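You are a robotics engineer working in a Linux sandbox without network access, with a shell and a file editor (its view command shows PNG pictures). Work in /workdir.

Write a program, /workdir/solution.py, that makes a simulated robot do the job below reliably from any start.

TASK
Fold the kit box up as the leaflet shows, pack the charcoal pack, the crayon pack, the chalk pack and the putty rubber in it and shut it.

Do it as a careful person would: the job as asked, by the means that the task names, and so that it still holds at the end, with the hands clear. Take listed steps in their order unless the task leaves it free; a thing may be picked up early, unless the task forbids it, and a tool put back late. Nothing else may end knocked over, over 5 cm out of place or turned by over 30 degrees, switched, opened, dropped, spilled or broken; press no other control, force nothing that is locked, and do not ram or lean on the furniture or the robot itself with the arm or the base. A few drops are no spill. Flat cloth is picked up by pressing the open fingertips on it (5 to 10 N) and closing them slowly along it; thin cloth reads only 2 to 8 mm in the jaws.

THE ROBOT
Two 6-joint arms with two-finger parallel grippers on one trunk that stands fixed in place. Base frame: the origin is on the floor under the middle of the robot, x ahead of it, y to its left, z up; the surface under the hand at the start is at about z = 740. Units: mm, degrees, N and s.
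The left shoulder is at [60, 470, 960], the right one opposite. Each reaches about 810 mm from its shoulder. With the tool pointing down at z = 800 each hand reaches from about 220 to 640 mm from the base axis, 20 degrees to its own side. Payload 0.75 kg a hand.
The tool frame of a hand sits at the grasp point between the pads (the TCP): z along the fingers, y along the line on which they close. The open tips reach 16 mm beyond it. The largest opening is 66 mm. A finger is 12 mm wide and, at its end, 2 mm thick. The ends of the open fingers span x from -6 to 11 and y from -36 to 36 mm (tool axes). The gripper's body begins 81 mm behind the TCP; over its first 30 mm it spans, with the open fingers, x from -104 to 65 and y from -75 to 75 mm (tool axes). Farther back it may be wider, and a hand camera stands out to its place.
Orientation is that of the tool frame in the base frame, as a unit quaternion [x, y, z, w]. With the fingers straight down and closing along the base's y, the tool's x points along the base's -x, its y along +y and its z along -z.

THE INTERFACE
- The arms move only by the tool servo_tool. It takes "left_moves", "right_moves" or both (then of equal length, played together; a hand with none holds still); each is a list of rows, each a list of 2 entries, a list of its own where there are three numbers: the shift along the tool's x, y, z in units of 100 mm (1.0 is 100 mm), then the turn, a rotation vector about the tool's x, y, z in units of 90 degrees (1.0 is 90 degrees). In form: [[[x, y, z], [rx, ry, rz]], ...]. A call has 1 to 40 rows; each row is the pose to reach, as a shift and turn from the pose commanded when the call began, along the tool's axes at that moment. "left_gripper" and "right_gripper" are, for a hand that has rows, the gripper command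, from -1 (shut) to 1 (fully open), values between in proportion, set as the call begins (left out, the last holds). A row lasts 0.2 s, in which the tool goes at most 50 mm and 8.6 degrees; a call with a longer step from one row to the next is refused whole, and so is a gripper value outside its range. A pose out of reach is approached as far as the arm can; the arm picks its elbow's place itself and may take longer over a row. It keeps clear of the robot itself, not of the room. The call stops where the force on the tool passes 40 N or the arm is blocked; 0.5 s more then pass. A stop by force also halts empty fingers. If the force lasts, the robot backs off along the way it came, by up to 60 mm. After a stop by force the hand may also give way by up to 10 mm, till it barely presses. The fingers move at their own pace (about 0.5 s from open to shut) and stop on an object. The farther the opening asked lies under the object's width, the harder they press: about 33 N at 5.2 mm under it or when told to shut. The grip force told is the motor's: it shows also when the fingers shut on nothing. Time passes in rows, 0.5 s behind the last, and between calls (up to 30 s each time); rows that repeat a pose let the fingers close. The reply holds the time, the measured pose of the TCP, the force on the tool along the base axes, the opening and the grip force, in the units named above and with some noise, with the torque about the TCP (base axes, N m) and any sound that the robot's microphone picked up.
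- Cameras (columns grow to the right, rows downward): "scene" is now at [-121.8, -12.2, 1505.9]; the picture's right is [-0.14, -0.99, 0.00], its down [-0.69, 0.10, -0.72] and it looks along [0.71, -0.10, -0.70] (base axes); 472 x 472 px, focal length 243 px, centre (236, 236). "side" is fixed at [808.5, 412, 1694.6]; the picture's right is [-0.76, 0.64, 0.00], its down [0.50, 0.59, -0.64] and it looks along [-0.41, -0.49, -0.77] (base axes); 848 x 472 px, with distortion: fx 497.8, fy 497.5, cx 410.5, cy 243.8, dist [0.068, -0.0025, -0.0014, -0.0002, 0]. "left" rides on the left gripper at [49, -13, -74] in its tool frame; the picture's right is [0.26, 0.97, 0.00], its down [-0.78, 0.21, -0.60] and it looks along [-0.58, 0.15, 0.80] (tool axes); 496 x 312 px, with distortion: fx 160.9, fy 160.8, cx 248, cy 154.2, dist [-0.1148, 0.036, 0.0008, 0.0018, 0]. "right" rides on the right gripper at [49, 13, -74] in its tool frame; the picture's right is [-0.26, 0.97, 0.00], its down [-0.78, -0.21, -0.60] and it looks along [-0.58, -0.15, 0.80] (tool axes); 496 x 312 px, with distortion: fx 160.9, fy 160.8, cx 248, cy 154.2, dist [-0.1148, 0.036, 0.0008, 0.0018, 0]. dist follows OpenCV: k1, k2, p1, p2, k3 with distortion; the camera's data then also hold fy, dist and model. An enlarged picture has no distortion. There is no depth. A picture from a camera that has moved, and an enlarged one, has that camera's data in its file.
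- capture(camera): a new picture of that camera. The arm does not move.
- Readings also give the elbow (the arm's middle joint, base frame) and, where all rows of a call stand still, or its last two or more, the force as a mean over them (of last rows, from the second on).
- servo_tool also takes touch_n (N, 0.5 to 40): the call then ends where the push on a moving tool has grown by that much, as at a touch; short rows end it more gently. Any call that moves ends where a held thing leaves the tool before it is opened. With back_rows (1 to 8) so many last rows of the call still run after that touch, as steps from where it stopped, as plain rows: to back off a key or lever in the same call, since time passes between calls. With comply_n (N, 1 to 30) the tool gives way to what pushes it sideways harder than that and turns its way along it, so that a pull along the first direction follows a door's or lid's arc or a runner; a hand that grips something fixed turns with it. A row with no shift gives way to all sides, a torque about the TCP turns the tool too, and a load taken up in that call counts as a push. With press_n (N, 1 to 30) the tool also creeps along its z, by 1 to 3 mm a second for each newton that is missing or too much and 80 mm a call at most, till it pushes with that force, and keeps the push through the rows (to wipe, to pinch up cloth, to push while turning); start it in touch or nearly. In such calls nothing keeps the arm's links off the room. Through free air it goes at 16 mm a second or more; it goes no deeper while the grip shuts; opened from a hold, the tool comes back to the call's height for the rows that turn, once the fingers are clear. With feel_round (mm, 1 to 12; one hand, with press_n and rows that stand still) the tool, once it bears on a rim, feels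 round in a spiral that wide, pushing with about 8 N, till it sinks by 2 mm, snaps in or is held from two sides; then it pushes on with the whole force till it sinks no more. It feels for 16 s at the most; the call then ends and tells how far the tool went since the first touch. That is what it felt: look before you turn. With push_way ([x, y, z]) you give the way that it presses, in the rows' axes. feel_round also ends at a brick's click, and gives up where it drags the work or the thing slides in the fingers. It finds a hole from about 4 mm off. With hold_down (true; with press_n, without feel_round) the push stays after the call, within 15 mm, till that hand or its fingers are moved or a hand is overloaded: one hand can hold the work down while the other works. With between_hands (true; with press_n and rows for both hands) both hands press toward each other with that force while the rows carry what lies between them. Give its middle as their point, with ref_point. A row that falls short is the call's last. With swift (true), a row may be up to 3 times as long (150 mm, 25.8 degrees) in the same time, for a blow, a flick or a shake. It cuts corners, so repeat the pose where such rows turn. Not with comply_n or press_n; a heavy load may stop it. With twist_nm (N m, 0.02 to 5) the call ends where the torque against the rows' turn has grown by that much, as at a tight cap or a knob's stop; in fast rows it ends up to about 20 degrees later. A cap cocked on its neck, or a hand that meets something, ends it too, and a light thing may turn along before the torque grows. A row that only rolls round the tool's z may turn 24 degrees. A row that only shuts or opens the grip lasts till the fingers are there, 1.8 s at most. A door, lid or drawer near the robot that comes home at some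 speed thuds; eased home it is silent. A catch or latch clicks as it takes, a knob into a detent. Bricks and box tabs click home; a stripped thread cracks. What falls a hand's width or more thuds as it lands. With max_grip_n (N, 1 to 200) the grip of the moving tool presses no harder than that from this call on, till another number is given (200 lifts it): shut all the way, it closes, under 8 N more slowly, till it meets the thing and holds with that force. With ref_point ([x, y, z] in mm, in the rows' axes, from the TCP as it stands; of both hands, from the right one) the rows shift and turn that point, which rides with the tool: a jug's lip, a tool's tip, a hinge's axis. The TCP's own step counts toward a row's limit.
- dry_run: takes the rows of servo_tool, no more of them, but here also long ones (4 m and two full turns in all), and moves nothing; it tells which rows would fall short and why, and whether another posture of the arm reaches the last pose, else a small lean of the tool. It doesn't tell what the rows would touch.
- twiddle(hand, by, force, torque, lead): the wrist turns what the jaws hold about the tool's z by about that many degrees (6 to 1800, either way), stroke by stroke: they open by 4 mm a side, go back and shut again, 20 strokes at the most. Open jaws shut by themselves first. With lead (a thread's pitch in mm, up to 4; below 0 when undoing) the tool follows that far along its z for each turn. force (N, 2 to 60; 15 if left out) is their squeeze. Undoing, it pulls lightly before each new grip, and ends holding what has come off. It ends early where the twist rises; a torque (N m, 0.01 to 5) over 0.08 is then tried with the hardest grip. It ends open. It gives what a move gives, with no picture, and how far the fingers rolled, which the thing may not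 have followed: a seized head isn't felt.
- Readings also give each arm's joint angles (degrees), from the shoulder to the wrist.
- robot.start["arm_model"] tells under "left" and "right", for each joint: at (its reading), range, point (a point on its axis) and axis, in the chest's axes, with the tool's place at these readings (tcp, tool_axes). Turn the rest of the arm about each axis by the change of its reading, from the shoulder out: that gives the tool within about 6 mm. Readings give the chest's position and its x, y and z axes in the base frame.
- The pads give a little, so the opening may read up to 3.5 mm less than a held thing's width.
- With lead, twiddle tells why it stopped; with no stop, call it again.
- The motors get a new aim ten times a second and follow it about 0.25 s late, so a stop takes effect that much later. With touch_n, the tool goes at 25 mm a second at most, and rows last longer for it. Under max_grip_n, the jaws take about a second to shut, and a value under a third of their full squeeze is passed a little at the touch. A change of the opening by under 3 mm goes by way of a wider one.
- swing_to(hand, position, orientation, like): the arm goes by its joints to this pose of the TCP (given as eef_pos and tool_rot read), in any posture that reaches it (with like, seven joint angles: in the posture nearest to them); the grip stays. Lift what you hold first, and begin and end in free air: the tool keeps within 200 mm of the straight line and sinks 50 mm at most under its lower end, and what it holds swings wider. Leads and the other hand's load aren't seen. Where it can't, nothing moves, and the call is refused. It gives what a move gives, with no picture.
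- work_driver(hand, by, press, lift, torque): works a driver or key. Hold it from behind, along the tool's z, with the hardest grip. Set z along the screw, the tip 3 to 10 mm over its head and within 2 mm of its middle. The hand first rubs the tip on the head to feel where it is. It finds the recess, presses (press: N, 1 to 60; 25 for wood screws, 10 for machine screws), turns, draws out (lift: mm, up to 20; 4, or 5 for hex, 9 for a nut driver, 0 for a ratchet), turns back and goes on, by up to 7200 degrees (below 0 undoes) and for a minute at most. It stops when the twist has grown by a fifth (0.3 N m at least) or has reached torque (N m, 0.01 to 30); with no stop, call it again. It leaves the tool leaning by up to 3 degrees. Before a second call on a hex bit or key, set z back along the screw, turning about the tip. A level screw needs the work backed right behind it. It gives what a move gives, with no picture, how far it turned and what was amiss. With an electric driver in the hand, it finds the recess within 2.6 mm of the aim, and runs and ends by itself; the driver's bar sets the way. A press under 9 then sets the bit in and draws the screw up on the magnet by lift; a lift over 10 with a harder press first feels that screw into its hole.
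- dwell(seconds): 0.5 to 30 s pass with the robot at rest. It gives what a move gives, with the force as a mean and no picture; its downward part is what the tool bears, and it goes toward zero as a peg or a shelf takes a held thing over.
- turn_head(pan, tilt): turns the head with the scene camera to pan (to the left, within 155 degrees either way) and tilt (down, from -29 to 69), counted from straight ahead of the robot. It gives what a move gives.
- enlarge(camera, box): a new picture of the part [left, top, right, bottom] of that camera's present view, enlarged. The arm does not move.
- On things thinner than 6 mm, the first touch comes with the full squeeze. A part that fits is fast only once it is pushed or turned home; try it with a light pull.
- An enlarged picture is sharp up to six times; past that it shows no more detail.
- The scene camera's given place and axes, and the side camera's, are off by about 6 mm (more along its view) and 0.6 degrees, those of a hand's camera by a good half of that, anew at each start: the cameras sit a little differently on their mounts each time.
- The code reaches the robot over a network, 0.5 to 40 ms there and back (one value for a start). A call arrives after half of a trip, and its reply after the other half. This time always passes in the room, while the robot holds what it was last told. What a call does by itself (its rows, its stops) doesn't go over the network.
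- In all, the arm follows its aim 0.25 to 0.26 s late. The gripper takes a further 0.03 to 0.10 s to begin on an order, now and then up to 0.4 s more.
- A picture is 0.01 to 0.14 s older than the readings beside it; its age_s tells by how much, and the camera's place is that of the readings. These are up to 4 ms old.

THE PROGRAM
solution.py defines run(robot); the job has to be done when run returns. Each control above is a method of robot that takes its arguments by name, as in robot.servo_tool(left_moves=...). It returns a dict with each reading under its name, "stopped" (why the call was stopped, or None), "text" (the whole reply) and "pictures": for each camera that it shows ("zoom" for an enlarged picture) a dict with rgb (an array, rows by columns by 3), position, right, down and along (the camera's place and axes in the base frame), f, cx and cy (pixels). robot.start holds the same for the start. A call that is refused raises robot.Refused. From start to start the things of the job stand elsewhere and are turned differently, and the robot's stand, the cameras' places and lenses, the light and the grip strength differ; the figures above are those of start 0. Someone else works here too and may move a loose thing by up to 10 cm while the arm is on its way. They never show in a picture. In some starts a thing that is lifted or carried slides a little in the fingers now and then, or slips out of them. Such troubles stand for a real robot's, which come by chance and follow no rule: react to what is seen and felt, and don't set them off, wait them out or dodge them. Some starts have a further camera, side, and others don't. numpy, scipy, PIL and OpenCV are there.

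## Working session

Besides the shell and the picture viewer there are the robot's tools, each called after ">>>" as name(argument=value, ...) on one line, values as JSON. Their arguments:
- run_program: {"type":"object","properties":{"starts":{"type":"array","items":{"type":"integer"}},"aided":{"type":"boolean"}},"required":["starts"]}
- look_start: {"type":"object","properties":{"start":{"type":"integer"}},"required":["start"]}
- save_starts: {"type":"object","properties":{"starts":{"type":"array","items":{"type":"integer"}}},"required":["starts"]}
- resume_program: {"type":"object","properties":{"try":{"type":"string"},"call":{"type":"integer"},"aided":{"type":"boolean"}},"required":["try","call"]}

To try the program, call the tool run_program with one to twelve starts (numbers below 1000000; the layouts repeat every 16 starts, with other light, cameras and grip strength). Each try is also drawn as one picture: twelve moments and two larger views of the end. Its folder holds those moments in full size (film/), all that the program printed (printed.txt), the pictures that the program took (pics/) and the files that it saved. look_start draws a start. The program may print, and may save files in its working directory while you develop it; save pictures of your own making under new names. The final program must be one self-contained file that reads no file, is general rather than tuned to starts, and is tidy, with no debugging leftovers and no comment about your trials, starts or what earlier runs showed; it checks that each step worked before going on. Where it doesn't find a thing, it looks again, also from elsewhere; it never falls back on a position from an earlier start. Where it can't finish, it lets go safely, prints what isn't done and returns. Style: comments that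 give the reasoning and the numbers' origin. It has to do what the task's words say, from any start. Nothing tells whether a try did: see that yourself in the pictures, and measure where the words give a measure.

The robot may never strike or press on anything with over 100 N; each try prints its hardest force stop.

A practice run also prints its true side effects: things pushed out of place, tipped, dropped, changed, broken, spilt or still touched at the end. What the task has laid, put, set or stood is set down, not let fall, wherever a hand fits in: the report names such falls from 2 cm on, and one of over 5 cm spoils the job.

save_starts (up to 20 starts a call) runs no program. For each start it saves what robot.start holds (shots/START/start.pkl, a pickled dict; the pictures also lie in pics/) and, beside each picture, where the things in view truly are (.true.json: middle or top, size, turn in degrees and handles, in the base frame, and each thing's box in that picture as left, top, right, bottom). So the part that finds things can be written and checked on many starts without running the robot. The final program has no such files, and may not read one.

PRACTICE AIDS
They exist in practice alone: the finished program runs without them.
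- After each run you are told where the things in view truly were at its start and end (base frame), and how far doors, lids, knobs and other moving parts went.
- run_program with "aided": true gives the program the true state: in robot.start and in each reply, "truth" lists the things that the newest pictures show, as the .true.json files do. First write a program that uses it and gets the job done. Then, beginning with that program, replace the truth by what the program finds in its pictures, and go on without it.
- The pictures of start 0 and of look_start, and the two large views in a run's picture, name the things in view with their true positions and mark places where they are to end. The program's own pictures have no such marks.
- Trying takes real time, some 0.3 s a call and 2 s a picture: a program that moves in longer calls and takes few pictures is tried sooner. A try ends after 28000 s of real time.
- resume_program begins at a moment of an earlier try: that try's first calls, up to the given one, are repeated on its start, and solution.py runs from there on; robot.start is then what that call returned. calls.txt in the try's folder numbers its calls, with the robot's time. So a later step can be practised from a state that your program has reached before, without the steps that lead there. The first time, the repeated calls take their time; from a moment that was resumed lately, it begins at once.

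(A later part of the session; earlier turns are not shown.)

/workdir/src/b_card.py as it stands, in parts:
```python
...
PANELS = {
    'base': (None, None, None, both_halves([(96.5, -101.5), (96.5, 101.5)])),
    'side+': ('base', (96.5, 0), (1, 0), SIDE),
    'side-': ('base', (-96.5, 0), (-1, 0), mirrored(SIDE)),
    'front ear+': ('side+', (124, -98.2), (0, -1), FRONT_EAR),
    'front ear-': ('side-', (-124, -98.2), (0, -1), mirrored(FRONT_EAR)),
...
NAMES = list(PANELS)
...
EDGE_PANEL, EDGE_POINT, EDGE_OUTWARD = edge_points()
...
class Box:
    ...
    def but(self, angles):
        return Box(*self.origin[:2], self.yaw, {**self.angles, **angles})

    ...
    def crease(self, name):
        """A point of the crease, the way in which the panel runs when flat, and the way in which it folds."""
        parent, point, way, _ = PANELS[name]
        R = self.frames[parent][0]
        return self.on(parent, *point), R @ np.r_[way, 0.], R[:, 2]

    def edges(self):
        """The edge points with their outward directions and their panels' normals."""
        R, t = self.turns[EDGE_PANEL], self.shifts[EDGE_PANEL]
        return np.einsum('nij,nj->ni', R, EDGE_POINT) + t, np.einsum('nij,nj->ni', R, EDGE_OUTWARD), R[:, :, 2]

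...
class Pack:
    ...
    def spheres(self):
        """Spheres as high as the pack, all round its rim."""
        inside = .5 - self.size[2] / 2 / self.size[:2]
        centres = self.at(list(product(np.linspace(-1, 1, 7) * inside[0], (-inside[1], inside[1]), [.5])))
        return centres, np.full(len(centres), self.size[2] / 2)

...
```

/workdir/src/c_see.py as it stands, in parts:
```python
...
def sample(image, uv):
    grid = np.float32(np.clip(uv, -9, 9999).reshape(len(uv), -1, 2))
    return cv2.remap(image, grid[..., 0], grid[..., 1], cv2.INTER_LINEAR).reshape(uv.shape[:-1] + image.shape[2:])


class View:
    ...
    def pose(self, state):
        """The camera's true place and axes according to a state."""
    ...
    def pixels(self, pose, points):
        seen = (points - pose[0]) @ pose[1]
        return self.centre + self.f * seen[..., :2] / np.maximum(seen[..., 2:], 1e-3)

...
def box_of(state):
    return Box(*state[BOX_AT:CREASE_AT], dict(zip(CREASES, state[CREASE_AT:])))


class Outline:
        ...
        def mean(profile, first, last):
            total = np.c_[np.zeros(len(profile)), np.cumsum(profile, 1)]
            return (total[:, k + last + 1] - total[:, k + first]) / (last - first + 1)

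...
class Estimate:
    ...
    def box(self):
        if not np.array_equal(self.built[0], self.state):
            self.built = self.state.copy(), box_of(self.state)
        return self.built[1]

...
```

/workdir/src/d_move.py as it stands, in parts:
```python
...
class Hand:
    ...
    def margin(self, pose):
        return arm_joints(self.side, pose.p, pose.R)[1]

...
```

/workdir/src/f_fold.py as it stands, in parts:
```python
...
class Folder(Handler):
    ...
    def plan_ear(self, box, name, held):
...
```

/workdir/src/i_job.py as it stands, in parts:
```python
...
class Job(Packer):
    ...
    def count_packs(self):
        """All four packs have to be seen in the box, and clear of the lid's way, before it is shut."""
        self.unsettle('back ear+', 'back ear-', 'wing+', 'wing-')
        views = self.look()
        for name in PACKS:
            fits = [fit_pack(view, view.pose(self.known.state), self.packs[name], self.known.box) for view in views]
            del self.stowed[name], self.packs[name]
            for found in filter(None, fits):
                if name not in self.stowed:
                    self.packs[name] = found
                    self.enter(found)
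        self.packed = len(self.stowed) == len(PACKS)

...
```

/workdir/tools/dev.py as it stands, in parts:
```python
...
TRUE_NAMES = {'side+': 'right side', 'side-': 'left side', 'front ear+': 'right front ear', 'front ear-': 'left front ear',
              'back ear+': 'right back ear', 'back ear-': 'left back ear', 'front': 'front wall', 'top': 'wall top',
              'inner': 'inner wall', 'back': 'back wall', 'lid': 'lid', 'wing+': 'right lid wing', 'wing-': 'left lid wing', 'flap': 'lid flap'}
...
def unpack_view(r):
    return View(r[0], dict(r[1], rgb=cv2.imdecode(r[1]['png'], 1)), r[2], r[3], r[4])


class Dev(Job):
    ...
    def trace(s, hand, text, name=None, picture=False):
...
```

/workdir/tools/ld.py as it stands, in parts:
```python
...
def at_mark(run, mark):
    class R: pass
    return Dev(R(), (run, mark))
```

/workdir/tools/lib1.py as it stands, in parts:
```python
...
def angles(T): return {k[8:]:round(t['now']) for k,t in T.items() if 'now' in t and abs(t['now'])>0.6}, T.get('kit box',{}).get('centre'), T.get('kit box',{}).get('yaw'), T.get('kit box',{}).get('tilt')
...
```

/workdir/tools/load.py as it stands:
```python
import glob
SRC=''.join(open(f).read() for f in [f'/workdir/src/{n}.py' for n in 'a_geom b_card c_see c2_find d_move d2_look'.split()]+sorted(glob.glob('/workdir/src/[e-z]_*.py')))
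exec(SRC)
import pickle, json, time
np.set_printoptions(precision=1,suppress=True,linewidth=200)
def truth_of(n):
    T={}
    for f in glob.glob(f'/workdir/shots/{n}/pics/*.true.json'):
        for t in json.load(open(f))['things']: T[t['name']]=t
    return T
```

View /workdir/pics/m.png

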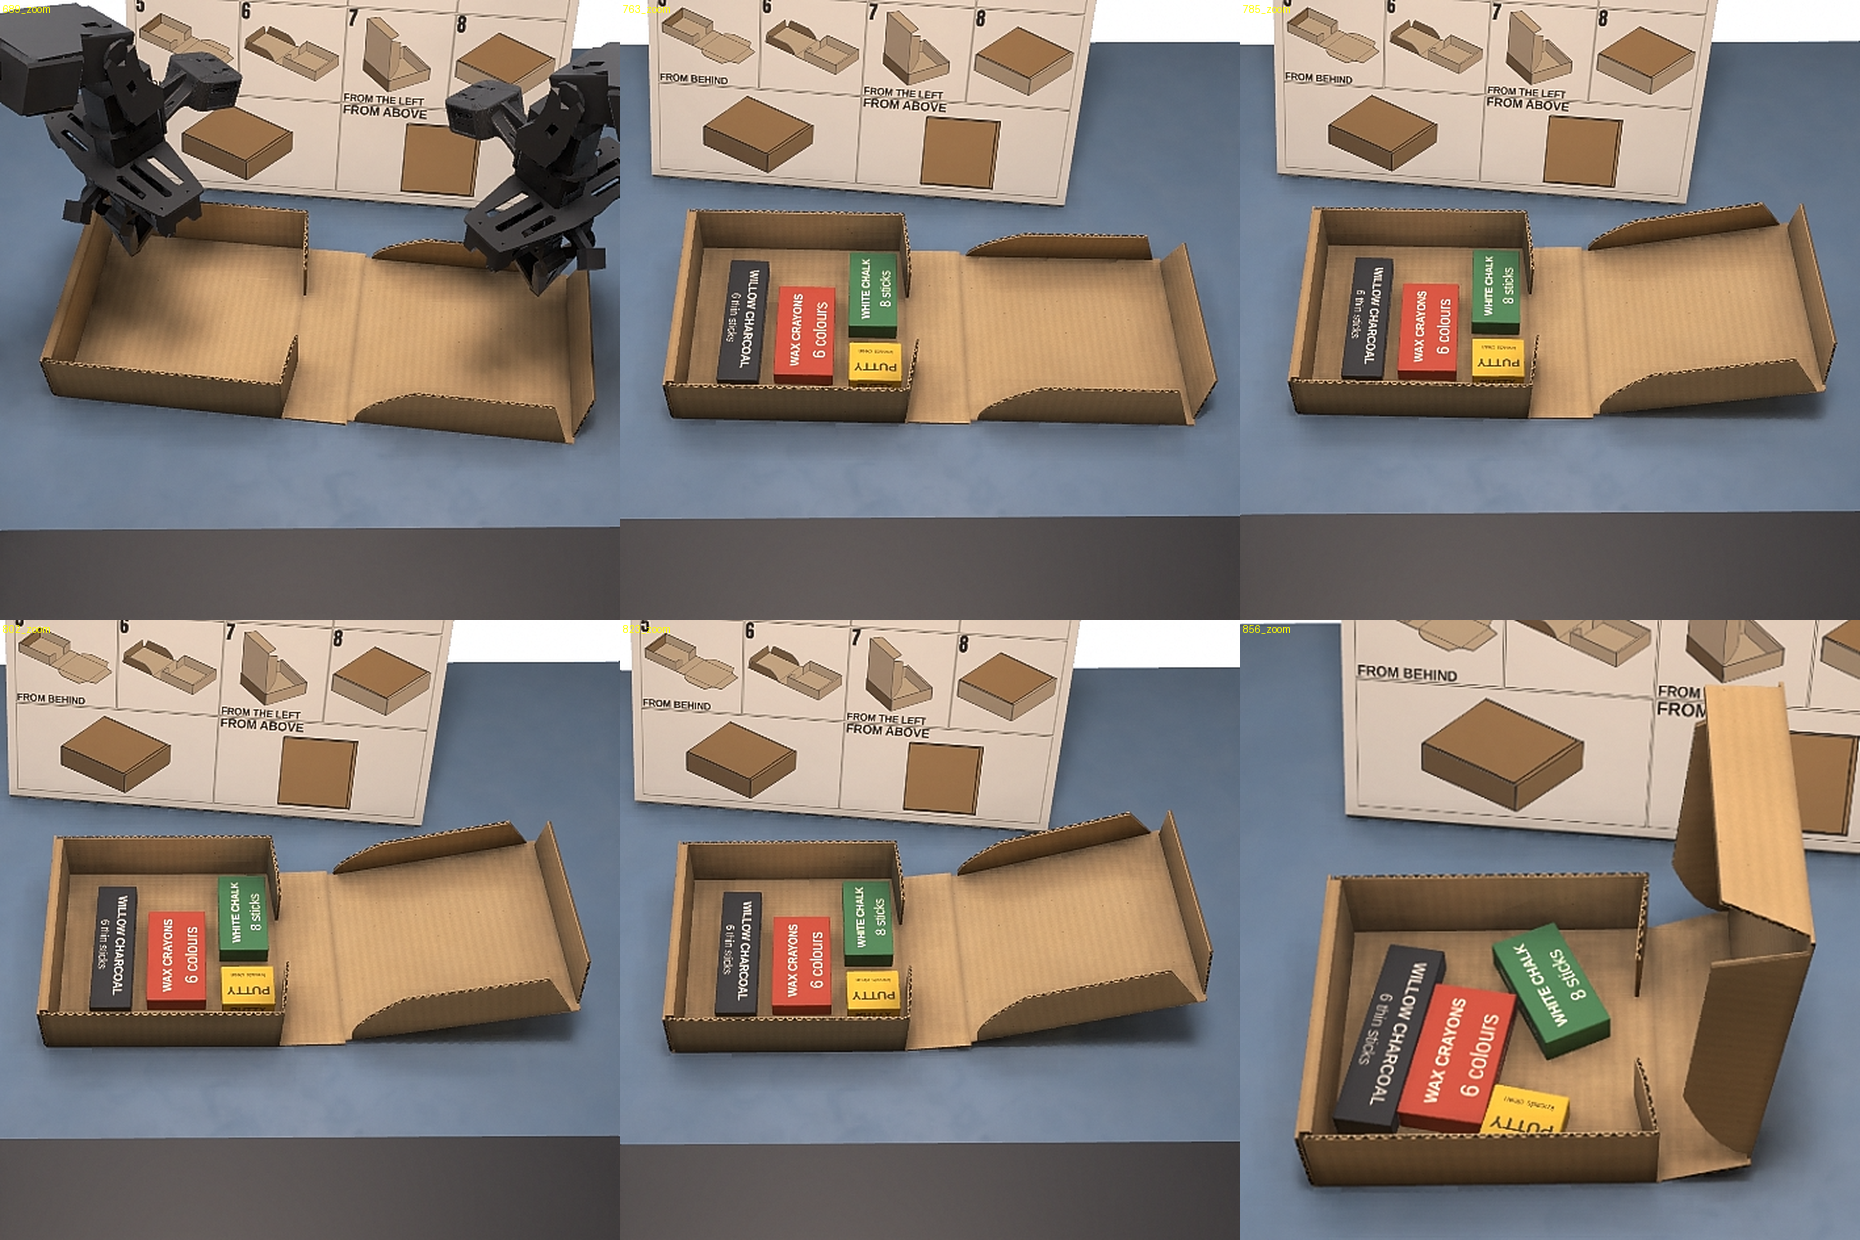

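```bash
cd /workdir && cat tools/ld.py tools/relook.py; ls runs | awk -F_ '{print $1}' | uniq -c | tail -16; ls runs/080_start467 | head -60 | tr '\n' ' '
```

```text
exec(open('/workdir/tools/load.py').read())
exec(open('/workdir/tools/dev.py').read())
def at_mark(run, mark):
    class R: pass
    return Dev(R(), (run, mark))
# re-run recorded updates with the present code; print where the result differs from the recorded one
exec(open('/workdir/tools/ld.py').read())
import glob,sys
cv2.setNumThreads(1)
for run in sys.argv[1:]:
    n=0; M=pickle.load(open(run+'/marks.pkl','rb')); leaflet=pickle.loads(M[sorted(M)[2]])['leaflet']
    for f in sorted(glob.glob(run+'/look*.pkl')):
        d=pickle.load(open(f,'rb'))
        if d['guesses'] is None: continue
        views=[unpack_view(v) for v in d['views']]
        w=Watcher.__new__(Watcher); w.leaflet=leaflet; w.known=Estimate(); w.known.state,w.known.cov=d['state'].copy(),d['cov'].copy()
        ok=w.update(views,d['reaches'],d['guesses']); n+=1
        a,b=box_of(d['after']).angles,w.known.box.angles; T=d['truth']
        out=''
        for c in CREASES:
            if abs(a[c]-b[c])>2:
                t=T.get('kit box '+TRUE_NAMES[c],{})
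                out+=f" | {c} old {a[c]:.0f} new {b[c]:.0f} true {t.get('now',np.nan):.0f}{'' if t.get('n',0)>=d['first']-2 else '?'}"
        if out or ok!=d['ok']: print(run[-12:],d['n'],d['ok'],ok,out,flush=True)
    print(run[-12:],n,'looks',flush=True)
      1 069
      1 070
      1 071
      8 072
      1 073
      1 074
      1 075
      1 076
     12 077
     12 078
     12 079
     12 080
     12 081
     12 082
      1 083
      1 084
calls.txt film film.png look0033.pkl look0040.pkl look0086.pkl look0108.pkl look0131.pkl look0153.pkl look0176.pkl look0195.pkl look0218.pkl look0237.pkl look0260.pkl look0283.pkl look0306.pkl look0325.pkl look0347.pkl look0369.pkl look0391.pkl look0431.pkl look0448.pkl look0470.pkl look0494.pkl look0516.pkl look0544.pkl look0567.pkl look0597.pkl look0619.pkl look0642.pkl look0665.pkl look0688.pkl look0706.pkl look0768.pkl look0792.pkl look0832.pkl look0845.pkl marks.pkl pack0042.pkl pack0053.pkl pack0055.pkl pack0057.pkl pack0068.pkl pack0709.pkl pack0720.pkl pack0722.pkl pack0733.pkl pack0736.pkl pack0747.pkl pack0749.pkl pack0760.pkl pics printed.txt solution.py trace.txt 
```

```bash
cd /workdir && export OMP_NUM_THREADS=1 OPENBLAS_NUM_THREADS=1 && cat > tools/ears.py <<'EOF'
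exec(open('/workdir/tools/ld.py').read())
import glob,sys
cv2.setNumThreads(1)
def darkness(view, pose, box, name):
    mine = (EDGE_PANEL == NAMES.index(name)) & (np.abs(EDGE_POINT[:, 1]) > 112) & (EDGE_OUTWARD[:, 0] * np.sign(EDGE_POINT[:, 0]) > -.1)
    light = cv2.GaussianBlur(view.colours[..., 2], (0, 0), .8)
    res = []
    for angle in ANG:
        points, outward, normal = (part[mine] for part in box.but({name: angle}).edges())
        along = np.cross(normal, outward)
        p = np.concatenate([points + k * along for k in (-2, -1, 0, 1, 2)]); n = np.tile(normal, (5, 1))
        facing = np.tile(np.sum(outward * (pose[0] - points), 1) > 0, 5)
        a, b, c = (sample(light, view.pixels(pose, p + k * n))[:, 0] if False else sample(light, view.pixels(pose, p + k * n)).ravel() for k in (-3, 0, 3))
        res.append(np.mean((np.minimum(a, c) - b)[facing]))
    return np.array(res)
ANG = np.arange(66, 104, 1.)
rows=[]
for run in sys.argv[1:]:
    for f in sorted(glob.glob(run+'/look*.pkl'))[-14:]:
        d=pickle.load(open(f,'rb'))
        b=box_of(d['after'])
        if not d['ok'] or b.angles['front']<85 or b.angles['back']>20 or b.angles['flap']<50: continue
        v=unpack_view(d['views'][0]); pose=v.pose(d['after']); out=''
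        for c in ('back ear+','back ear-'):
            t=d['truth'].get('kit box '+TRUE_NAMES[c],{}); fresh=t.get('n',0)>=d['first']-2
            s=darkness(v,pose,b,c); near = b.crease(c)[0][0] < b.origin[0]
            out+=f" | {'near' if near else 'far '} est {b.angles[c]:3.0f} ridge {ANG[s.argmax()]:3.0f} ({s.max():.2f}) true {t.get('now',np.nan):3.0f}{' ' if fresh else '?'}"
            rows.append((near,b.angles[c],ANG[s.argmax()],s.max(),t.get('now',np.nan),fresh))
        print(run[-12:],d['n'],f"back {b.angles['back']:.0f}",out,flush=True)
pickle.dump(rows,open('/tmp/ears.pkl','wb'))
EOF
time python tools/ears.py runs/080_* runs/079_* 2>&1 | tail -90
```

```text
079_start450 652 back -0  | near est  92 ridge  85 (0.23) true  85  | far  est  85 ridge  83 (0.11) true  82 
079_start450 674 back -0  | near est  92 ridge  85 (0.19) true  85  | far  est  85 ridge  83 (0.11) true  82 
079_start450 697 back -0  | near est  92 ridge  86 (0.25) true  85  | far  est  85 ridge  83 (0.13) true  82 
079_start450 715 back -0  | near est  92 ridge  86 (0.19) true  85  | far  est  85 ridge  83 (0.16) true  82 
079_start450 780 back -0  | near est  92 ridge  85 (0.07) true  85  | far  est  84 ridge  83 (-0.01) true  82 
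079_start450 804 back 11  | near est  93 ridge  85 (0.06) true  86  | far  est  84 ridge  83 (-0.00) true  83 
079_start451 700 back -0  | far  est  85 ridge  97 (-0.01) true  83  | near est  90 ridge  84 (0.15) true  85 
079_start451 722 back -0  | far  est  85 ridge  98 (-0.00) true  83  | near est  90 ridge  85 (0.18) true  85 
079_start451 745 back -0  | far  est  85 ridge  98 (0.00) true  83  | near est  90 ridge  85 (0.16) true  85 
079_start451 768 back -0  | far  est  85 ridge  97 (0.01) true  83  | near est  90 ridge  84 (0.13) true  85 
079_start451 786 back -0  | far  est  85 ridge 102 (-0.00) true  83  | near est  90 ridge  86 (0.13) true  85 
079_start451 851 back -0  | far  est  84 ridge 101 (0.00) true  83  | near est  90 ridge  84 (0.01) true  85 
079_start451 874 back -0  | far  est  85 ridge 101 (0.01) true  84  | near est  91 ridge  85 (0.08) true  85 
079_start451 897 back -0  | far  est  85 ridge 102 (-0.00) true  84  | near est  87 ridge  87 (0.12) true  86 
079_start451 921 back 10  | far  est  85 ridge 101 (-0.02) true  84  | near est  87 ridge  87 (0.10) true  86 
079_start452 786 back -0  | near est  86 ridge  84 (0.34) true  84  | far  est  88 ridge 102 (-0.01) true  85 
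079_start452 809 back -0  | near est  86 ridge  85 (0.27) true  84  | far  est  88 ridge 103 (-0.00) true  85 
079_start452 832 back -0  | near est  86 ridge  85 (0.12) true  84  | far  est  88 ridge  66 (-0.01) true  85 
079_start452 850 back -0  | near est  87 ridge  85 (0.30) true  84  | far  est  88 ridge 103 (0.01) true  85 
079_start452 873 back -0  | near est  87 ridge  85 (0.30) true  84  | far  est  88 ridge 103 (0.00) true  85 
079_start452 891 back -0  | near est  87 ridge  85 (0.27) true  84  | far  est  88 ridge 103 (0.00) true  85 
079_start452 908 back -0  | near est  87 ridge  85 (0.27) true  84  | far  est  88 ridge  86 (-0.01) true  85 
079_start452 924 back 0  | near est  87 ridge  86 (0.26) true  84  | far  est  88 ridge  68 (-0.01) true  85 
079_start452 991 back 0  | near est  88 ridge  85 (0.13) true  84  | far  est  88 ridge  68 (-0.02) true  85 
079_start452 1014 back 10  | near est  88 ridge  85 (0.10) true  85  | far  est  89 ridge  68 (-0.02) true  86 
079_start453 596 back -0  | near est  89 ridge  85 (0.18) true  85  | far  est  87 ridge  86 (0.02) true  85 
079_start453 618 back -0  | near est  89 ridge  86 (0.20) true  85  | far  est  87 ridge 101 (-0.00) true  85 
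079_start453 641 back -0  | near est  89 ridge  86 (0.16) true  85  | far  est  87 ridge 101 (0.01) true  85 
079_start453 659 back -0  | near est  89 ridge  86 (0.12) true  85  | far  est  87 ridge  85 (0.05) true  85 
079_start453 725 back -0  | near est  89 ridge  85 (0.04) true  85  | far  est  86 ridge  68 (-0.01) true  85 
079_start453 749 back 9  | near est  88 ridge  94 (0.03) true  86  | far  est  87 ridge  68 (-0.01) true  86 
079_start454 702 back -0  | near est  88 ridge  87 (0.31) true  87  | far  est  88 ridge  86 (0.08) true  86 
079_start454 724 back -0  | near est  88 ridge  88 (0.27) true  86  | far  est  88 ridge  87 (0.08) true  86 
079_start454 746 back -0  | near est  88 ridge  88 (0.28) true  86  | far  est  88 ridge  87 (0.09) true  86 
079_start454 769 back -0  | near est  88 ridge  87 (0.29) true  86  | far  est  88 ridge  87 (0.09) true  86 
079_start454 787 back -0  | near est  88 ridge  87 (0.24) true  86  | far  est  88 ridge  86 (0.13) true  86 
079_start454 809 back -0  | near est  88 ridge  86 (0.23) true  86  | far  est  88 ridge  86 (0.12) true  86 
079_start454 833 back -0  | near est  88 ridge  86 (0.17) true  86  | far  est  88 ridge  86 (0.09) true  86 
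079_start454 851 back -0  | near est  88 ridge  87 (0.27) true  86  | far  est  88 ridge  86 (0.06) true  86 
079_start454 916 back -0  | near est  87 ridge  86 (0.09) true  86  | far  est  88 ridge 102 (0.00) true  86 
079_start454 940 back 12  | near est  88 ridge  87 (0.08) true  87  | far  est  88 ridge 102 (0.00) true  87 
079_start455 647 back -0  | near est  89 ridge  85 (0.30) true  85  | far  est  87 ridge  86 (0.07) true  86 
079_start455 669 back -0  | near est  90 ridge  86 (0.33) true  85  | far  est  87 ridge  86 (0.09) true  86 
079_start455 691 back -0  | near est  90 ridge  85 (0.31) true  85  | far  est  87 ridge  86 (0.09) true  86 
079_start455 714 back -0  | near est  90 ridge  85 (0.31) true  85  | far  est  87 ridge  86 (0.04) true  85 
079_start455 737 back -0  | near est  90 ridge  86 (0.23) true  85  | far  est  87 ridge  86 (0.05) true  85 
079_start455 764 back -0  | near est  89 ridge  85 (0.24) true  85  | far  est  87 ridge 103 (0.01) true  85 
079_start455 782 back -0  | near est  89 ridge  86 (0.25) true  85  | far  est  87 ridge  86 (0.05) true  85 
079_start455 805 back -0  | near est  89 ridge  85 (0.21) true  85  | far  est  87 ridge  85 (0.04) true  85 
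079_start455 828 back -0  | near est  90 ridge  86 (0.19) true  85  | far  est  87 ridge  86 (0.04) true  85 
079_start455 846 back -0  | near est  90 ridge  85 (0.23) true  85  | far  est  87 ridge  85 (0.06) true  85 
079_start455 922 back -0  | near est  90 ridge  85 (0.08) true  85  | far  est  86 ridge 103 (0.00) true  85 
079_start455 946 back 9  | near est  89 ridge  87 (0.13) true  86  | far  est  88 ridge  68 (-0.02) true  86 
079_start456 655 back -0  | near est  91 ridge  88 (0.22) true  86  | far  est  86 ridge 102 (0.02) true  84 
079_start456 677 back -0  | near est  91 ridge  88 (0.14) true  86  | far  est  86 ridge 101 (0.01) true  84 
079_start456 699 back -0  | near est  91 ridge  88 (0.13) true  86  | far  est  86 ridge 102 (0.00) true  84 
079_start456 722 back -0  | near est  91 ridge  86 (-0.01) true  85  | far  est  86 ridge  66 (-0.02) true  84 
079_start456 745 back -0  | near est  91 ridge  66 (-0.01) true  85  | far  est  86 ridge  66 (-0.01) true  84 
079_start456 763 back -0  | near est  91 ridge  86 (0.04) true  85  | far  est  86 ridge  66 (-0.01) true  84 
079_start456 829 back -0  | near est  91 ridge  83 (0.05) true  82  | far  est  86 ridge  66 (-0.01) true  84 
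079_start456 853 back 8  | near est  93 ridge  66 (-0.02) true  86  | far  est  86 ridge  66 (-0.01) true  85 
079_start457 733 back 0  | near est  91 ridge  87 (0.12) true  86  | far  est  87 ridge 103 (0.00) true  84 
079_start457 755 back 0  | near est  91 ridge  86 (0.14) true  86  | far  est  87 ridge 103 (0.01) true  84 
079_start457 778 back 0  | near est  91 ridge  86 (0.03) true  86  | far  est  87 ridge  66 (-0.01) true  84 
079_start457 796 back 0  | near est  91 ridge  86 (0.11) true  86  | far  est  87 ridge  68 (-0.01) true  84 
079_start457 863 back 0  | near est  91 ridge  93 (0.04) true  86  | far  est  86 ridge 103 (-0.02) true  84 
079_start457 886 back 10  | near est  91 ridge  87 (0.02) true  87  | far  est  86 ridge  66 (-0.02) true  85 
079_start458 584 back 0  | near est  89 ridge  86 (0.40) true  86  | far  est  88 ridge  86 (0.11) true  86 
079_start458 602 back 0  | near est  89 ridge  87 (0.36) true  86  | far  est  88 ridge  87 (0.15) true  86 
079_start458 624 back 0  | near est  89 ridge  87 (0.31) true  86  | far  est  88 ridge  87 (0.12) true  86 
079_start458 647 back 0  | near est  89 ridge  87 (0.25) true  86  | far  est  88 ridge  87 (0.06) true  86 
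079_start458 670 back 0  | near est  89 ridge  87 (0.27) true  86  | far  est  88 ridge  87 (0.08) true  86 
079_start458 688 back 0  | near est  89 ridge  87 (0.24) true  86  | far  est  88 ridge  86 (0.12) true  86 
079_start458 755 back 0  | near est  89 ridge  86 (0.17) true  85  | far  est  87 ridge  87 (-0.01) true  86 
079_start458 778 back 0  | near est  89 ridge  86 (0.15) true  85  | far  est  87 ridge  87 (0.00) true  86 
079_start458 801 back 12  | near est   1 ridge  87 (0.14) true  87  | far  est  88 ridge  87 (0.01) true  87 
079_start459 684 back -0  | near est  89 ridge  83 (0.07) true  84  | far  est  87 ridge  85 (0.03) true  85 
079_start459 706 back -0  | near est  89 ridge  83 (0.07) true  84  | far  est  87 ridge  86 (0.04) true  85 
079_start459 729 back -0  | near est  89 ridge  83 (0.11) true  84  | far  est  87 ridge  86 (0.00) true  85 
079_start459 747 back -0  | near est  89 ridge  85 (0.22) true  84  | far  est  87 ridge 103 (-0.00) true  85 
079_start459 787 back -0  | near est  89 ridge  85 (0.20) true  84  | far  est  87 ridge 102 (0.01) true  85 
079_start459 839 back -0  | near est  89 ridge  85 (0.09) true  84  | far  est  87 ridge 103 (-0.00) true  85 
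079_start459 863 back 11  | near est  90 ridge  86 (0.07) true  85  | far  est  87 ridge 103 (0.03) true  86 
079_start460 578 back -0  | near est  91 ridge  87 (0.23) true  87  | far  est  85 ridge  84 (0.07) true  84 
079_start460 600 back -0  | near est  91 ridge  88 (0.22) true  87  | far  est  86 ridge  85 (0.10) true  84 
079_start460 623 back -0  | near est  91 ridge  87 (0.24) true  87  | far  est  85 ridge  84 (0.09) true  84 
079_start460 646 back -0  | near est  91 ridge  87 (0.24) true  87  | far  est  85 ridge  84 (0.07) true  84 
079_start460 664 back -0  | near est  91 ridge  87 (0.20) true  87  | far  est  85 ridge  84 (0.19) true  84 
079_start460 732 back -0  | near est  91 ridge  87 (0.12) true  87  | far  est  85 ridge  84 (0.06) true  84 
079_start460 756 back 10  | near est  91 ridge  87 (0.15) true  87  | far  est  85 ridge 103 (-0.01) true  84 
real	0m12.771s
user	0m11.827s
sys	0m0.645s
```

```bash
cd /workdir && cat runs/082_start491/printed.txt runs/082_start496/printed.txt; sed -n 744,748p old/solution_082.py; cat src/d_move.py | sed -n 1,140p; cat tools/sub.py; grep -h "== .*nudge" runs/0[67]*/trace.txt runs/080*/trace.txt | wc -l
```

```text
move the charcoal pack: the pack is not in the left hand
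solution.py:746: RuntimeWarning: invalid value encountered in cast
  corners = np.int32((view.pixels(pose, trial.corners()) - low) / step * 16)
The box is packed and shut.
between steps: the box has been moved
solution.py:746: RuntimeWarning: invalid value encountered in cast
  corners = np.int32((view.pixels(pose, trial.corners()) - low) / step * 16)
The box is packed and shut.

    def shape(trial):
        corners = np.int32((view.pixels(pose, trial.corners()) - low) / step * 16)
        return cv2.fillConvexPoly(np.zeros(votes.shape, np.uint8), cv2.convexHull(corners), 1, shift=4) > 0



# ---------------------------------------------------------------------------------------------------- moving
OPEN = 66.
# A true pose of the TCP, with the force that the hand is to exert there.
Pose = namedtuple('Pose', 'p R push', defaults=[np.zeros(3)])
# A pack in a hand: spheres round it in the tool frame, its width between the pads, and the pose in which it was taken.
Load = namedtuple('Load', 'spheres width taken')


def tip_at(point, R, y=0., push=(0., 0., 0.)):
    """The pose that brings a fingertip (see fingertip) to a point."""
    return Pose(point - R @ fingertip(y), R, np.array(push, float))


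def shifted(pose, by):
    """The pose moved by a vector, exerting no force."""
    return Pose(pose.p + by, pose.R)


def between(a, b, share):
    return Pose(a.p + share * (b.p - a.p), a.R @ turn(share * turn_of(a.R.T @ b.R)), a.push + share * (b.push - a.push))


def in_rows(start, way, shift, rotation):
    """Fills in a way (lists of one pose a hand) so that no row shifts or turns more than this, or adds over 6 N."""
    rows = [start]
    for station in way:
        pairs = list(zip(rows[-1], station))
        count = int(np.ceil(max(max(1, np.linalg.norm(b.p - a.p) / shift, np.linalg.norm(b.push - a.push) / 6,
                                    np.linalg.norm(turn_of(a.R.T @ b.R)) / rotation) for a, b in pairs)))
        rows += [[between(a, b, (i + 1) / count) for a, b in pairs] for i in range(count)]
    return rows[1:]


class Hand:
    """One arm: what is read of it, where it is meant to be, and the command that brings it there."""

    def __init__(self, name, known):
        self.name, self.side, self.known = name, 1 if name == 'left' else -1, known
        self.opening = OPEN
        self.load = None
        self.play = np.zeros(6)          # which side of its friction band each joint was last driven to, -1 to 1

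    def note(self, reply):
        self.read = arm_joints(self.side, np.array(reply[self.name + '_eef_pos'], float),
                               Rotation.from_quat(reply[self.name + '_tool_rot']).as_matrix())[0]
        self.width = reply[self.name + '_width']
        self.force = np.array(reply[self.name + '_ft_force'], float)

    @property
    def zero(self):
        return self.known.state[ARM_AT[self.name]:][:6]

    @property
    def now(self):
        return Pose(*arm_chain(self.side, true_joints(self.side, self.read, self.zero))[:2])

    def restart(self):
        """Takes the arm's command to be where it stands, as at the start or after a stop."""
        self.aim, self.joints, self.play = self.now, self.read, np.zeros(6)
        self.sent = Pose(*arm_chain(self.side, self.read - joint_load(self.side, self.read)[0])[:2])
        self.adrift = True

    def command(self, pose):
        """The command for a true pose, ahead of it by what gravity, friction and the push take off the soft joints."""
        q = arm_joints(self.side, pose.p, pose.R)[0]
        _, _, axes, at = arm_chain(self.side, q)
        sag, friction = joint_load(self.side, q)
        q = q - self.zero - FLEX * sag
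        self.play = np.clip(self.play + (q - self.joints) / .15, -1, 1)
        self.aim, self.joints = pose, q
        torque = np.sum(axes * np.cross(pose.p - at, pose.push), 1) / 1000
        return Pose(*arm_chain(self.side, q - sag + self.play * friction + torque / STIFFNESS)[:2])

    def margin(self, pose):
        return arm_joints(self.side, pose.p, pose.R)[1]

    def can_follow(self, poses):
        """Whether no joint passes the end of its range from one pose to the next."""
        return np.all(np.abs(np.diff([arm_joints(self.side, pose.p, pose.R)[0] for pose in poses], axis=0)) < 120)

    def in_reach(self, pose):
        """The pose itself if the arm gets there with a little to spare, or else one close by."""
        wrist = pose.p - WRIST_TO_TCP * pose.R[:, 2] - shoulder(self.side)
        q = arm_joints(self.side, pose.p - max(0, np.linalg.norm(wrist) - 594) * unit(wrist), pose.R)[0]
        return Pose(*arm_chain(self.side, np.clip(q, *JOINT_RANGE.T))[:2])

    def backed(self, pose):
        """The pose from which the hand comes down on the work and to which it withdraws: its tips clear the walls."""
        return self.in_reach(shifted(pose, 70 * UP - 15 * pose.R[:, 2]))

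    def spheres(self, pose=None, opening=None):
        pose = pose or self.now
        if self.load is None:
            return hand_spheres(self.side, pose.p, pose.R, self.opening if opening is None else opening)
        centres, radii = hand_spheres(self.side, pose.p, pose.R, self.load.width)
        return np.vstack([centres, pose.p + self.load.spheres[0] @ pose.R.T]), np.r_[radii, self.load.spheres[1]]


class Rig:
    """Both arms, and what they must keep clear of."""

    def __init__(self, robot):
        self.robot, self.known = robot, Estimate()
        self.hands = Hand('left', self.known), Hand('right', self.known)
        self.leaflet = None              # a point of its foot, and the way from there into it
        self.table = PLATE[0], -800, 800             # its near, right and left edges
        self.packs = {}                  # those that lie where they were last seen, by name
        self.stowed = {}                 # place and yaw in box axes of those that are in the box
        self.box_found = False
        self.clicks = 0
        for hand in self.hands:
            hand.note(robot.start)
            hand.restart()

    def call(self, control, **arguments):
        try:
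            reply = getattr(self.robot, control)(**arguments)
        except self.robot.Refused as refusal:
            if control == 'servo_tool':
                for hand in self.hands:
                    hand.restart()
            raise Trouble('refused: %s' % refusal)
        self.clicks += sum(line.count('click') for line in reply['text'].split('\n') if line.startswith('heard'))
        if 'left_eef_pos' in reply:
            for hand in self.hands:
                hand.note(reply)
        return reply

    def other(self, hand):
        return self.hands[hand is self.hands[0]]

    def move(self, hand, way, opening=None, step=20., **options):
        """Moves a hand along straight lines through the poses, by step mm a row, and returns the last reply."""
        if opening is not None:
            hand.opening = opening
            options[hand.name + '_gripper'] = float(np.clip(2 * opening / OPEN - 1, -1, 1))
        return self.move_together([hand], [[pose] for pose in way], step, **options)

def sub(p,*pairs):
    p='/workdir/src/'+p; s=open(p).read()
    for a,b in zip(pairs[::2],pairs[1::2]):
        assert s.count(a)==1,(p,s.count(a),a)
        s=s.replace(a,b)
    open(p,'w').write(s)
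12
```

```bash
cd /workdir && export OMP_NUM_THREADS=1 OPENBLAS_NUM_THREADS=1 && cat > tools/nudgeplan.py <<'EOF'
exec(open('/workdir/tools/ld.py').read())
import glob,sys,re
for run in sys.argv[1:]:
    m=re.search(r'== (\d+) .*lift the lid', open(run+'/trace.txt').read())
    if not m: continue
    d=at_mark(run.split('/')[-1], int(m.group(1))); box=d.known.box; d.failures=0
    out=f"{run[-12:]} {box.origin[:2].round()} {box.yaw:.0f}"
    for name in ('back ear+','back ear-'):
        try:
            s,h=d.plan_ear(box.but({name:82}),name,96)
            sp=[s.hand.spheres(p,0) for p,_ in s.stations]
            room=min(d.room(e,b,[name,PANELS[name][0],'base','front','back',*d.stowed]) for e,(_,b) in zip(sp,s.stations))
            out+=f" | {name} {s.hand.name[0]} cost {s.cost:.0f} room {room:.0f} margin {min(s.hand.margin(p) for p,_ in s.stations):.0f}"
        except NoPlan as e: out+=f" | {name} NOPLAN {e}"
    print(out,flush=True)
EOF
(python tools/nudgeplan.py runs/080_* > /tmp/a.txt 2>&1 &) ; python tools/nudgeplan.py runs/079_*; sleep 3; cat /tmp/a.txt
```

```text
079_start449 [418.  31.] 181 | back ear+ r cost 0 room 17 margin 23 | back ear- r cost 0 room 16 margin 16
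079_start450 [406.  31.] 180 | back ear+ r cost 0 room 17 margin 21 | back ear- r cost 0 room 15 margin 13
079_start451 [420. -38.] 2 | back ear+ l cost 0 room 15 margin 13 | back ear- l cost 0 room 17 margin 21
079_start452 [410.  31.] -179 | back ear+ r cost 0 room 17 margin 22 | back ear- r cost 0 room 15 margin 15
079_start453 [412.  34.] 180 | back ear+ r cost 0 room 18 margin 22 | back ear- r cost 0 room 16 margin 14
079_start454 [407.  34.] 178 | back ear+ r cost 0 room 16 margin 19 | back ear- r cost 0 room 16 margin 11
079_start455 [409.  33.] 181 | back ear+ r cost 0 room 17 margin 23 | back ear- r cost 0 room 15 margin 15
079_start456 [410.  32.] -177 | back ear+ r cost 0 room 17 margin 24 | back ear- r cost 0 room 15 margin 16
079_start457 [407.  31.] 182 | back ear+ r cost 0 room 16 margin 23 | back ear- r cost 0 room 15 margin 15
079_start458 [420.  30.] 181 | back ear+ r cost 0 room 17 margin 23 | back ear- r cost 0 room 16 margin 16
079_start459 [411.  28.] 179 | back ear+ r cost 0 room 17 margin 21 | back ear- r cost 0 room 15 margin 13
079_start460 [414.  33.] -180 | back ear+ r cost 0 room 17 margin 22 | back ear- r cost 0 room 15 margin 14
080_start461 [410.  31.] -180 | back ear+ r cost 0 room 17 margin 21 | back ear- r cost 0 room 16 margin 14
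080_start462 [410.  33.] -181 | back ear+ r cost 0 room 17 margin 20 | back ear- r cost 0 room 16 margin 13
080_start463 [414.  36.] -181 | back ear+ r cost 0 room 17 margin 21 | back ear- r cost 0 room 16 margin 14
080_start464 [406.  29.] -180 | back ear+ r cost 0 room 17 margin 21 | back ear- r cost 0 room 16 margin 13
080_start465 [421.  31.] 181 | back ear+ r cost 0 room 16 margin 24 | back ear- r cost 0 room 15 margin 16
080_start466 [418.  37.] 179 | back ear+ r cost 0 room 17 margin 21 | back ear- r cost 0 room 15 margin 13
080_start467 [408. -30.] -3 | back ear+ l cost 0 room 16 margin 16 | back ear- l cost 0 room 17 margin 24
080_start468 [409.  30.] -180 | back ear+ r cost 0 room 16 margin 22 | back ear- r cost 0 room 16 margin 14
080_start473 [404.  34.] 182 | back ear+ r cost 0 room 17 margin 23 | back ear- r cost 0 room 16 margin 15
080_start474 [412.  31.] 180 | back ear+ r cost 0 room 17 margin 21 | back ear- r cost 0 room 16 margin 14
080_start475 [408.  31.] 181 | back ear+ r cost 0 room 17 margin 22 | back ear- r cost 0 room 16 margin 14
080_start476 [415.  35.] -181 | back ear+ r cost 0 room 17 margin 21 | back ear- r cost 0 room 15 margin 13
```

```bash
cd /workdir && grep -A7 "== .*nudge" runs/0[67]*/trace.txt runs/080*/trace.txt | grep -v "confirm" | cut -c6-230 | head -70; grep -h "char u" runs/079*/trace.txt runs/080*/trace.txt
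```

```text
078_start435/trace.txt:== 737 t=1463 real=1744 nudge back ear+
078_start435/trace.txt-[749] l held 104 by -1.7 N: e [ 0. -1. -1.] F [0. 0. 2.] w 0.0 g 22 back ear+=104 side+=90
078_start435/trace.txt-[760] look [408. -29.] -0 err [-1.7  2. ] 0.6 | back ear- 87/83
078_start435/trace.txt:== 760 t=1502 real=1789 nudge back ear-
078_start435/trace.txt-[772] l held 104 by -3.2 N: e [-0. -1. -1.] F [-7.  5.  2.] w 0.0 g 23 back ear-=103 side-=90
078_start435/trace.txt-[783] look [408. -29.] -0 err [-1.8  2.3] 0.6
078_start435/trace.txt-== 783 t=1541 real=1832 lift the lid
078_start435/trace.txt-[792] l pinched: e [ 2. -2.  0.] F [-4.  1.  5.] w 2.0 g 16 lid=0
078_start435/trace.txt-[795] l lifted: e [ 0. -1.  2.] F [-4.  9. -0.] w 2.0 g 16 lid=10 wing-=91 tilt 2

078_start437/trace.txt:== 843 t=1742 real=2033 nudge back ear+
078_start437/trace.txt-[855] r held 104 by -0.5 N: e [ 1. -1. -1.] F [5. 4. 3.] w 0.0 g 26 back ear+=105 side+=90
078_start437/trace.txt-[866] look [413.  36.] 181 err [-2.4  0.5] 0.1 | back ear+ 91/87 | top 88/91 | wing+ 97/91
078_start437/trace.txt:== 866 t=1784 real=2069 nudge back ear-
078_start437/trace.txt-[878] r held 104 by -1.2 N: e [-2. -2.  1.] F [-2. -2.  2.] w 0.0 g 26 back ear-=105 side-=90
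078_start437/trace.txt-[889] look [412.  35.] 181 err [-2.6  0.5] 0.1 | back ear+ 92/87 | top 88/91 | wing+ 97/91 | wing- 103/89
078_start437/trace.txt-== 889 t=1823 real=2115 lift the lid
078_start437/trace.txt-[898] r pinched: e [-2. -2. -0.] F [4. 2. 4.] w 2.1 g 17 lid=-0
078_start437/trace.txt-[900] r lifted: e [-1.  2. -1.] F [ 6.  9. -3.] w 2.1 g 17 lid=8 wing+=98 tilt 1

078_start440/trace.txt:== 839 t=1644 real=2020 nudge back ear+
078_start440/trace.txt-[851] r held 104 by -2.0 N: e [ 0. -1.  1.] F [0. 0. 1.] w 0.2 g 25 back ear+=105 side+=90
078_start440/trace.txt-[862] look [418.  34.] -182 err [-1.1 -5.4] -1.0
078_start440/trace.txt:== 862 t=1686 real=2056 nudge back ear-
078_start440/trace.txt-[874] r held 104 by -3.7 N: e [-1. -1.  0.] F [4. 4. 2.] w 0.1 g 23 back ear-=106 side-=91
078_start440/trace.txt-[885] look [418.  33.] -182 err [-0.9 -5.8] -1.0 | wing- 103/88
078_start440/trace.txt-== 885 t=1726 real=2090 lift the lid
078_start440/trace.txt-[894] r pinched: e [-2. -2.  0.] F [5. 5. 9.] w 2.2 g 17 lid=0
078_start440/trace.txt-[897] r lifted: e [1. 1. 1.] F [ 4. 10. -2.] w 2.2 g 17 lid=9 wing+=96 tilt 2

078_start442/trace.txt:== 803 t=1656 real=1969 nudge back ear+
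078_start442/trace.txt-[815] r held 104 by -4.0 N: e [-0. -1. -0.] F [ 0. -1.  2.] w 0.0 g 17 back ear+=105 side+=90
078_start442/trace.txt-[826] look [407.  31.] 180 err [ 0.3 -0.7] -0.0 | back ear+ 89/87
078_start442/trace.txt:== 826 t=1696 real=2007 nudge back ear-
078_start442/trace.txt-[838] r held 104 by -4.0 N: e [-2. -2.  1.] F [1. 2. 2.] w 0.0 g 16 back ear-=106 side-=90
078_start442/trace.txt-[849] look [407.  32.] 180 err [ 0.9 -1.4] 0.1 | back ear+ 90/87 | wing- 100/83
078_start442/trace.txt-== 849 t=1738 real=2042 lift the lid
078_start442/trace.txt-[858] r pinched: e [-1. -2.  0.] F [4. 3. 5.] w 2.3 g 13 lid=0
078_start442/trace.txt-[861] r lifted: e [-1.  1. -1.] F [ 6. 10. -1.] w 2.3 g 13 lid=10 wing+=99 tilt 1

078_start448/trace.txt:== 912 t=1772 real=2039 nudge back ear+
078_start448/trace.txt-[924] r held 104 by -1.4 N: e [ 1. -2. -0.] F [1. 1. 3.] w 0.2 g 26 back ear+=105 side+=89
078_start448/trace.txt-[935] look [410.  28.] -181 err [6.7 0. ] 0.2
078_start448/trace.txt:== 935 t=1814 real=2072 nudge back ear-
078_start448/trace.txt-[947] r held 104 by -4.0 N: e [-2. -3.  3.] F [-1.  0.  2.] w 0.0 g 23 back ear-=107 side-=91
078_start448/trace.txt-[958] look [410.  29.] -181 err [6.6 0.5] 0.2
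078_start448/trace.txt-== 958 t=1857 real=2112 lift the lid
078_start448/trace.txt-[967] r pinched: e [-1. -1. -2.] F [3. 3. 5.] w 1.9 g 17 lid=-0
078_start448/trace.txt-[970] r lifted: e [ 0.  0. -0.] F [ 4.  9. -2.] w 1.9 g 18 lid=8 wing+=93 tilt 1

079_start451/trace.txt:== 851 t=1718 real=1957 nudge back ear+
079_start451/trace.txt-[863] l held 104 by -2.3 N: e [ 0. -2. -1.] F [-1.  0.  1.] w 0.0 g 25 back ear+=106 side+=91
079_start451/trace.txt-[874] look [421. -37.] 2 err [-1.7  1.6] 0.2 | back ear- 91/85 | wing+ 88/86 | wing- 102/99
079_start451/trace.txt:== 874 t=1760 real=2010 nudge back ear-
079_start451/trace.txt-[886] l held 104 by -3.6 N: e [-1.  0. -1.] F [-6.  5.  3.] w 0.0 g 26 back ear-=104 side-=90
079_start451/trace.txt-[897] look [420. -38.] 2 err [-2.6  1.9] 0.1 | wing- 99/88
079_start451/trace.txt-== 897 t=1799 real=2057 lift the lid
079_start451/trace.txt-[906] l pinched: e [ 2. -1. -1.] F [-3.  2.  5.] w 2.0 g 17 lid=0
079_start451/trace.txt-[909] l lifted: e [0. 0. 1.] F [-5.  9. -2.] w 2.0 g 17 lid=9 wing-=99 tilt 1
   char u-65..71 v-67..-29 err 2 -0 True   cray u-36..62 v-18..34 err 1 -0 True   chal u-75..12 v48..93 err 1 1 True   putt u23..65 v44..92 err -4 -1 True
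   char u-69..67 v-66..-28 err 1 -0 True   cray u-38..60 v-15..39 err 0 -2 True   chal u-76..10 v52..96 err -2 -1 True   putt u24..64 v49..95 err 0 -1 True
   char u-72..63 v57..95 err -3 -1 True   cray u-66..32 v-7..45 err -2 0 True   chal u-13..74 v-64..-17 err -2 0 True   putt u-64..-23 v-67..-20 err 3 -1 True
   char u-63..73 v-72..-32 err 2 -0 True   cray u-36..63 v-19..35 err 1 -1 True   chal u-71..15 v49..93 err -3 6 True   putt u25..65 v46..92 err -4 0 True
   char u-68..68 v-65..-27 err 3 -0 True   cray u-38..60 v-16..36 err 0 -1 True   chal u-74..12 v51..95 err 3 0 True   putt u24..64 v51..97 err 3 -0 True
   char u-71..64 v-63..-27 err 2 -1 True   cray u-36..62 v-17..35 err 1 0 True   chal u-73..14 v49..95 err -6 -0 True   putt u25..65 v48..94 err -0 -0 True
   char u-66..69 v-65..-29 err 2 1 True   cray u-34..65 v-16..37 err 2 -0 True   chal u-68..19 v48..94 err -7 0 True   putt u26..66 v50..96 err -2 -0 True
   char u-68..67 v-67..-31 err 3 0 True   cray u-32..66 v-17..35 err 3 -1 True   chal u-70..17 v49..94 err -8 0 True   putt u25..65 v55..101 err 0 -2 True
   char u-69..67 v-68..-30 err 3 -1 True   cray u-35..64 v-17..36 err 1 -1 True   chal u-74..13 v49..95 err -3 1 True   putt u24..64 v53..99 err 0 -1 True
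   char u-67..69 v-68..-30 err 3 -1 True   cray u-36..62 v-16..36 err 2 -2 True   chal u-75..11 v50..94 err -8 1 False   putt u24..64 v48..94 err -3 -1 True
   char u-66..70 v-68..-30 err 1 -1 True   cray u-35..64 v-19..35 err 1 -1 True   chal u-67..20 v49..94 err 1 2 True   putt u25..65 v48..94 err -4 -1 True
   char u-64..72 v-69..-31 err 2 0 True   cray u-38..61 v-20..34 err 1 -0 True   chal u-69..17 v48..92 err -8 -1 True   putt u26..66 v47..93 err -3 -0 True
   char u-68..68 v-64..-28 err 1 -0 True   cray u-36..62 v-17..35 err 0 0 True   chal u-73..13 v47..91 err -4 -0 True   putt u25..65 v48..94 err -3 -1 True
   char u-68..68 v-71..-31 True   cray u-34..64 v-20..34 True   chal u-73..13 v45..91 True   putt u23..63 v45..91 True
   char u-64..71 v-66..-30 True   cray u-33..67 v-22..33 True   chal u-73..14 v47..92 True   putt u23..67 v44..93 True
   char u-66..70 v-70..-32 True   cray u-40..58 v-17..35 True   chal u-69..17 v47..91 True   putt u24..65 v43..90 True
   char u-66..69 v-65..-29 True   cray u-31..67 v-17..37 True   chal u-68..18 v51..95 True   putt u25..65 v50..96 True
   char u-67..68 v-65..-27 True   cray u-38..60 v-19..33 True   chal u-69..17 v47..91 True   putt u24..64 v44..90 True
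   char u-67..68 v-66..-30 True   cray u-38..61 v-17..36 True   chal u-72..14 v52..96 True   putt u23..64 v48..95 True
   char u-71..64 v56..92 True   cray u-64..34 v-10..42 True   chal u-13..75 v-64..-17 True   putt u-65..-24 v-67..-20 True
   char u-64..72 v-75..-31 True   cray u-33..65 v-20..34 True   chal u-73..13 v49..93 True   putt u24..64 v47..93 True
   char u-68..67 v-65..-27 True   cray u-31..68 v-20..33 True   chal u-70..17 v47..93 True   putt u22..65 v50..99 True
   char u-67..69 v-66..-28 True   cray u-34..64 v-21..31 True   chal u-78..8 v45..91 False   putt u25..65 v47..93 True
   char u-67..69 v-66..-28 True   cray u-34..64 v-21..31 True   chal u-72..14 v46..92 True   putt u25..65 v47..93 True
   char u-67..68 v-66..-30 True   cray u-34..64 v-19..35 True   chal u-73..13 v48..92 True   putt u22..62 v45..91 True
   char u-66..70 v-66..-28 True   cray u-34..64 v-21..31 True   chal u-74..14 v46..93 True   putt u26..66 v50..96 True
```

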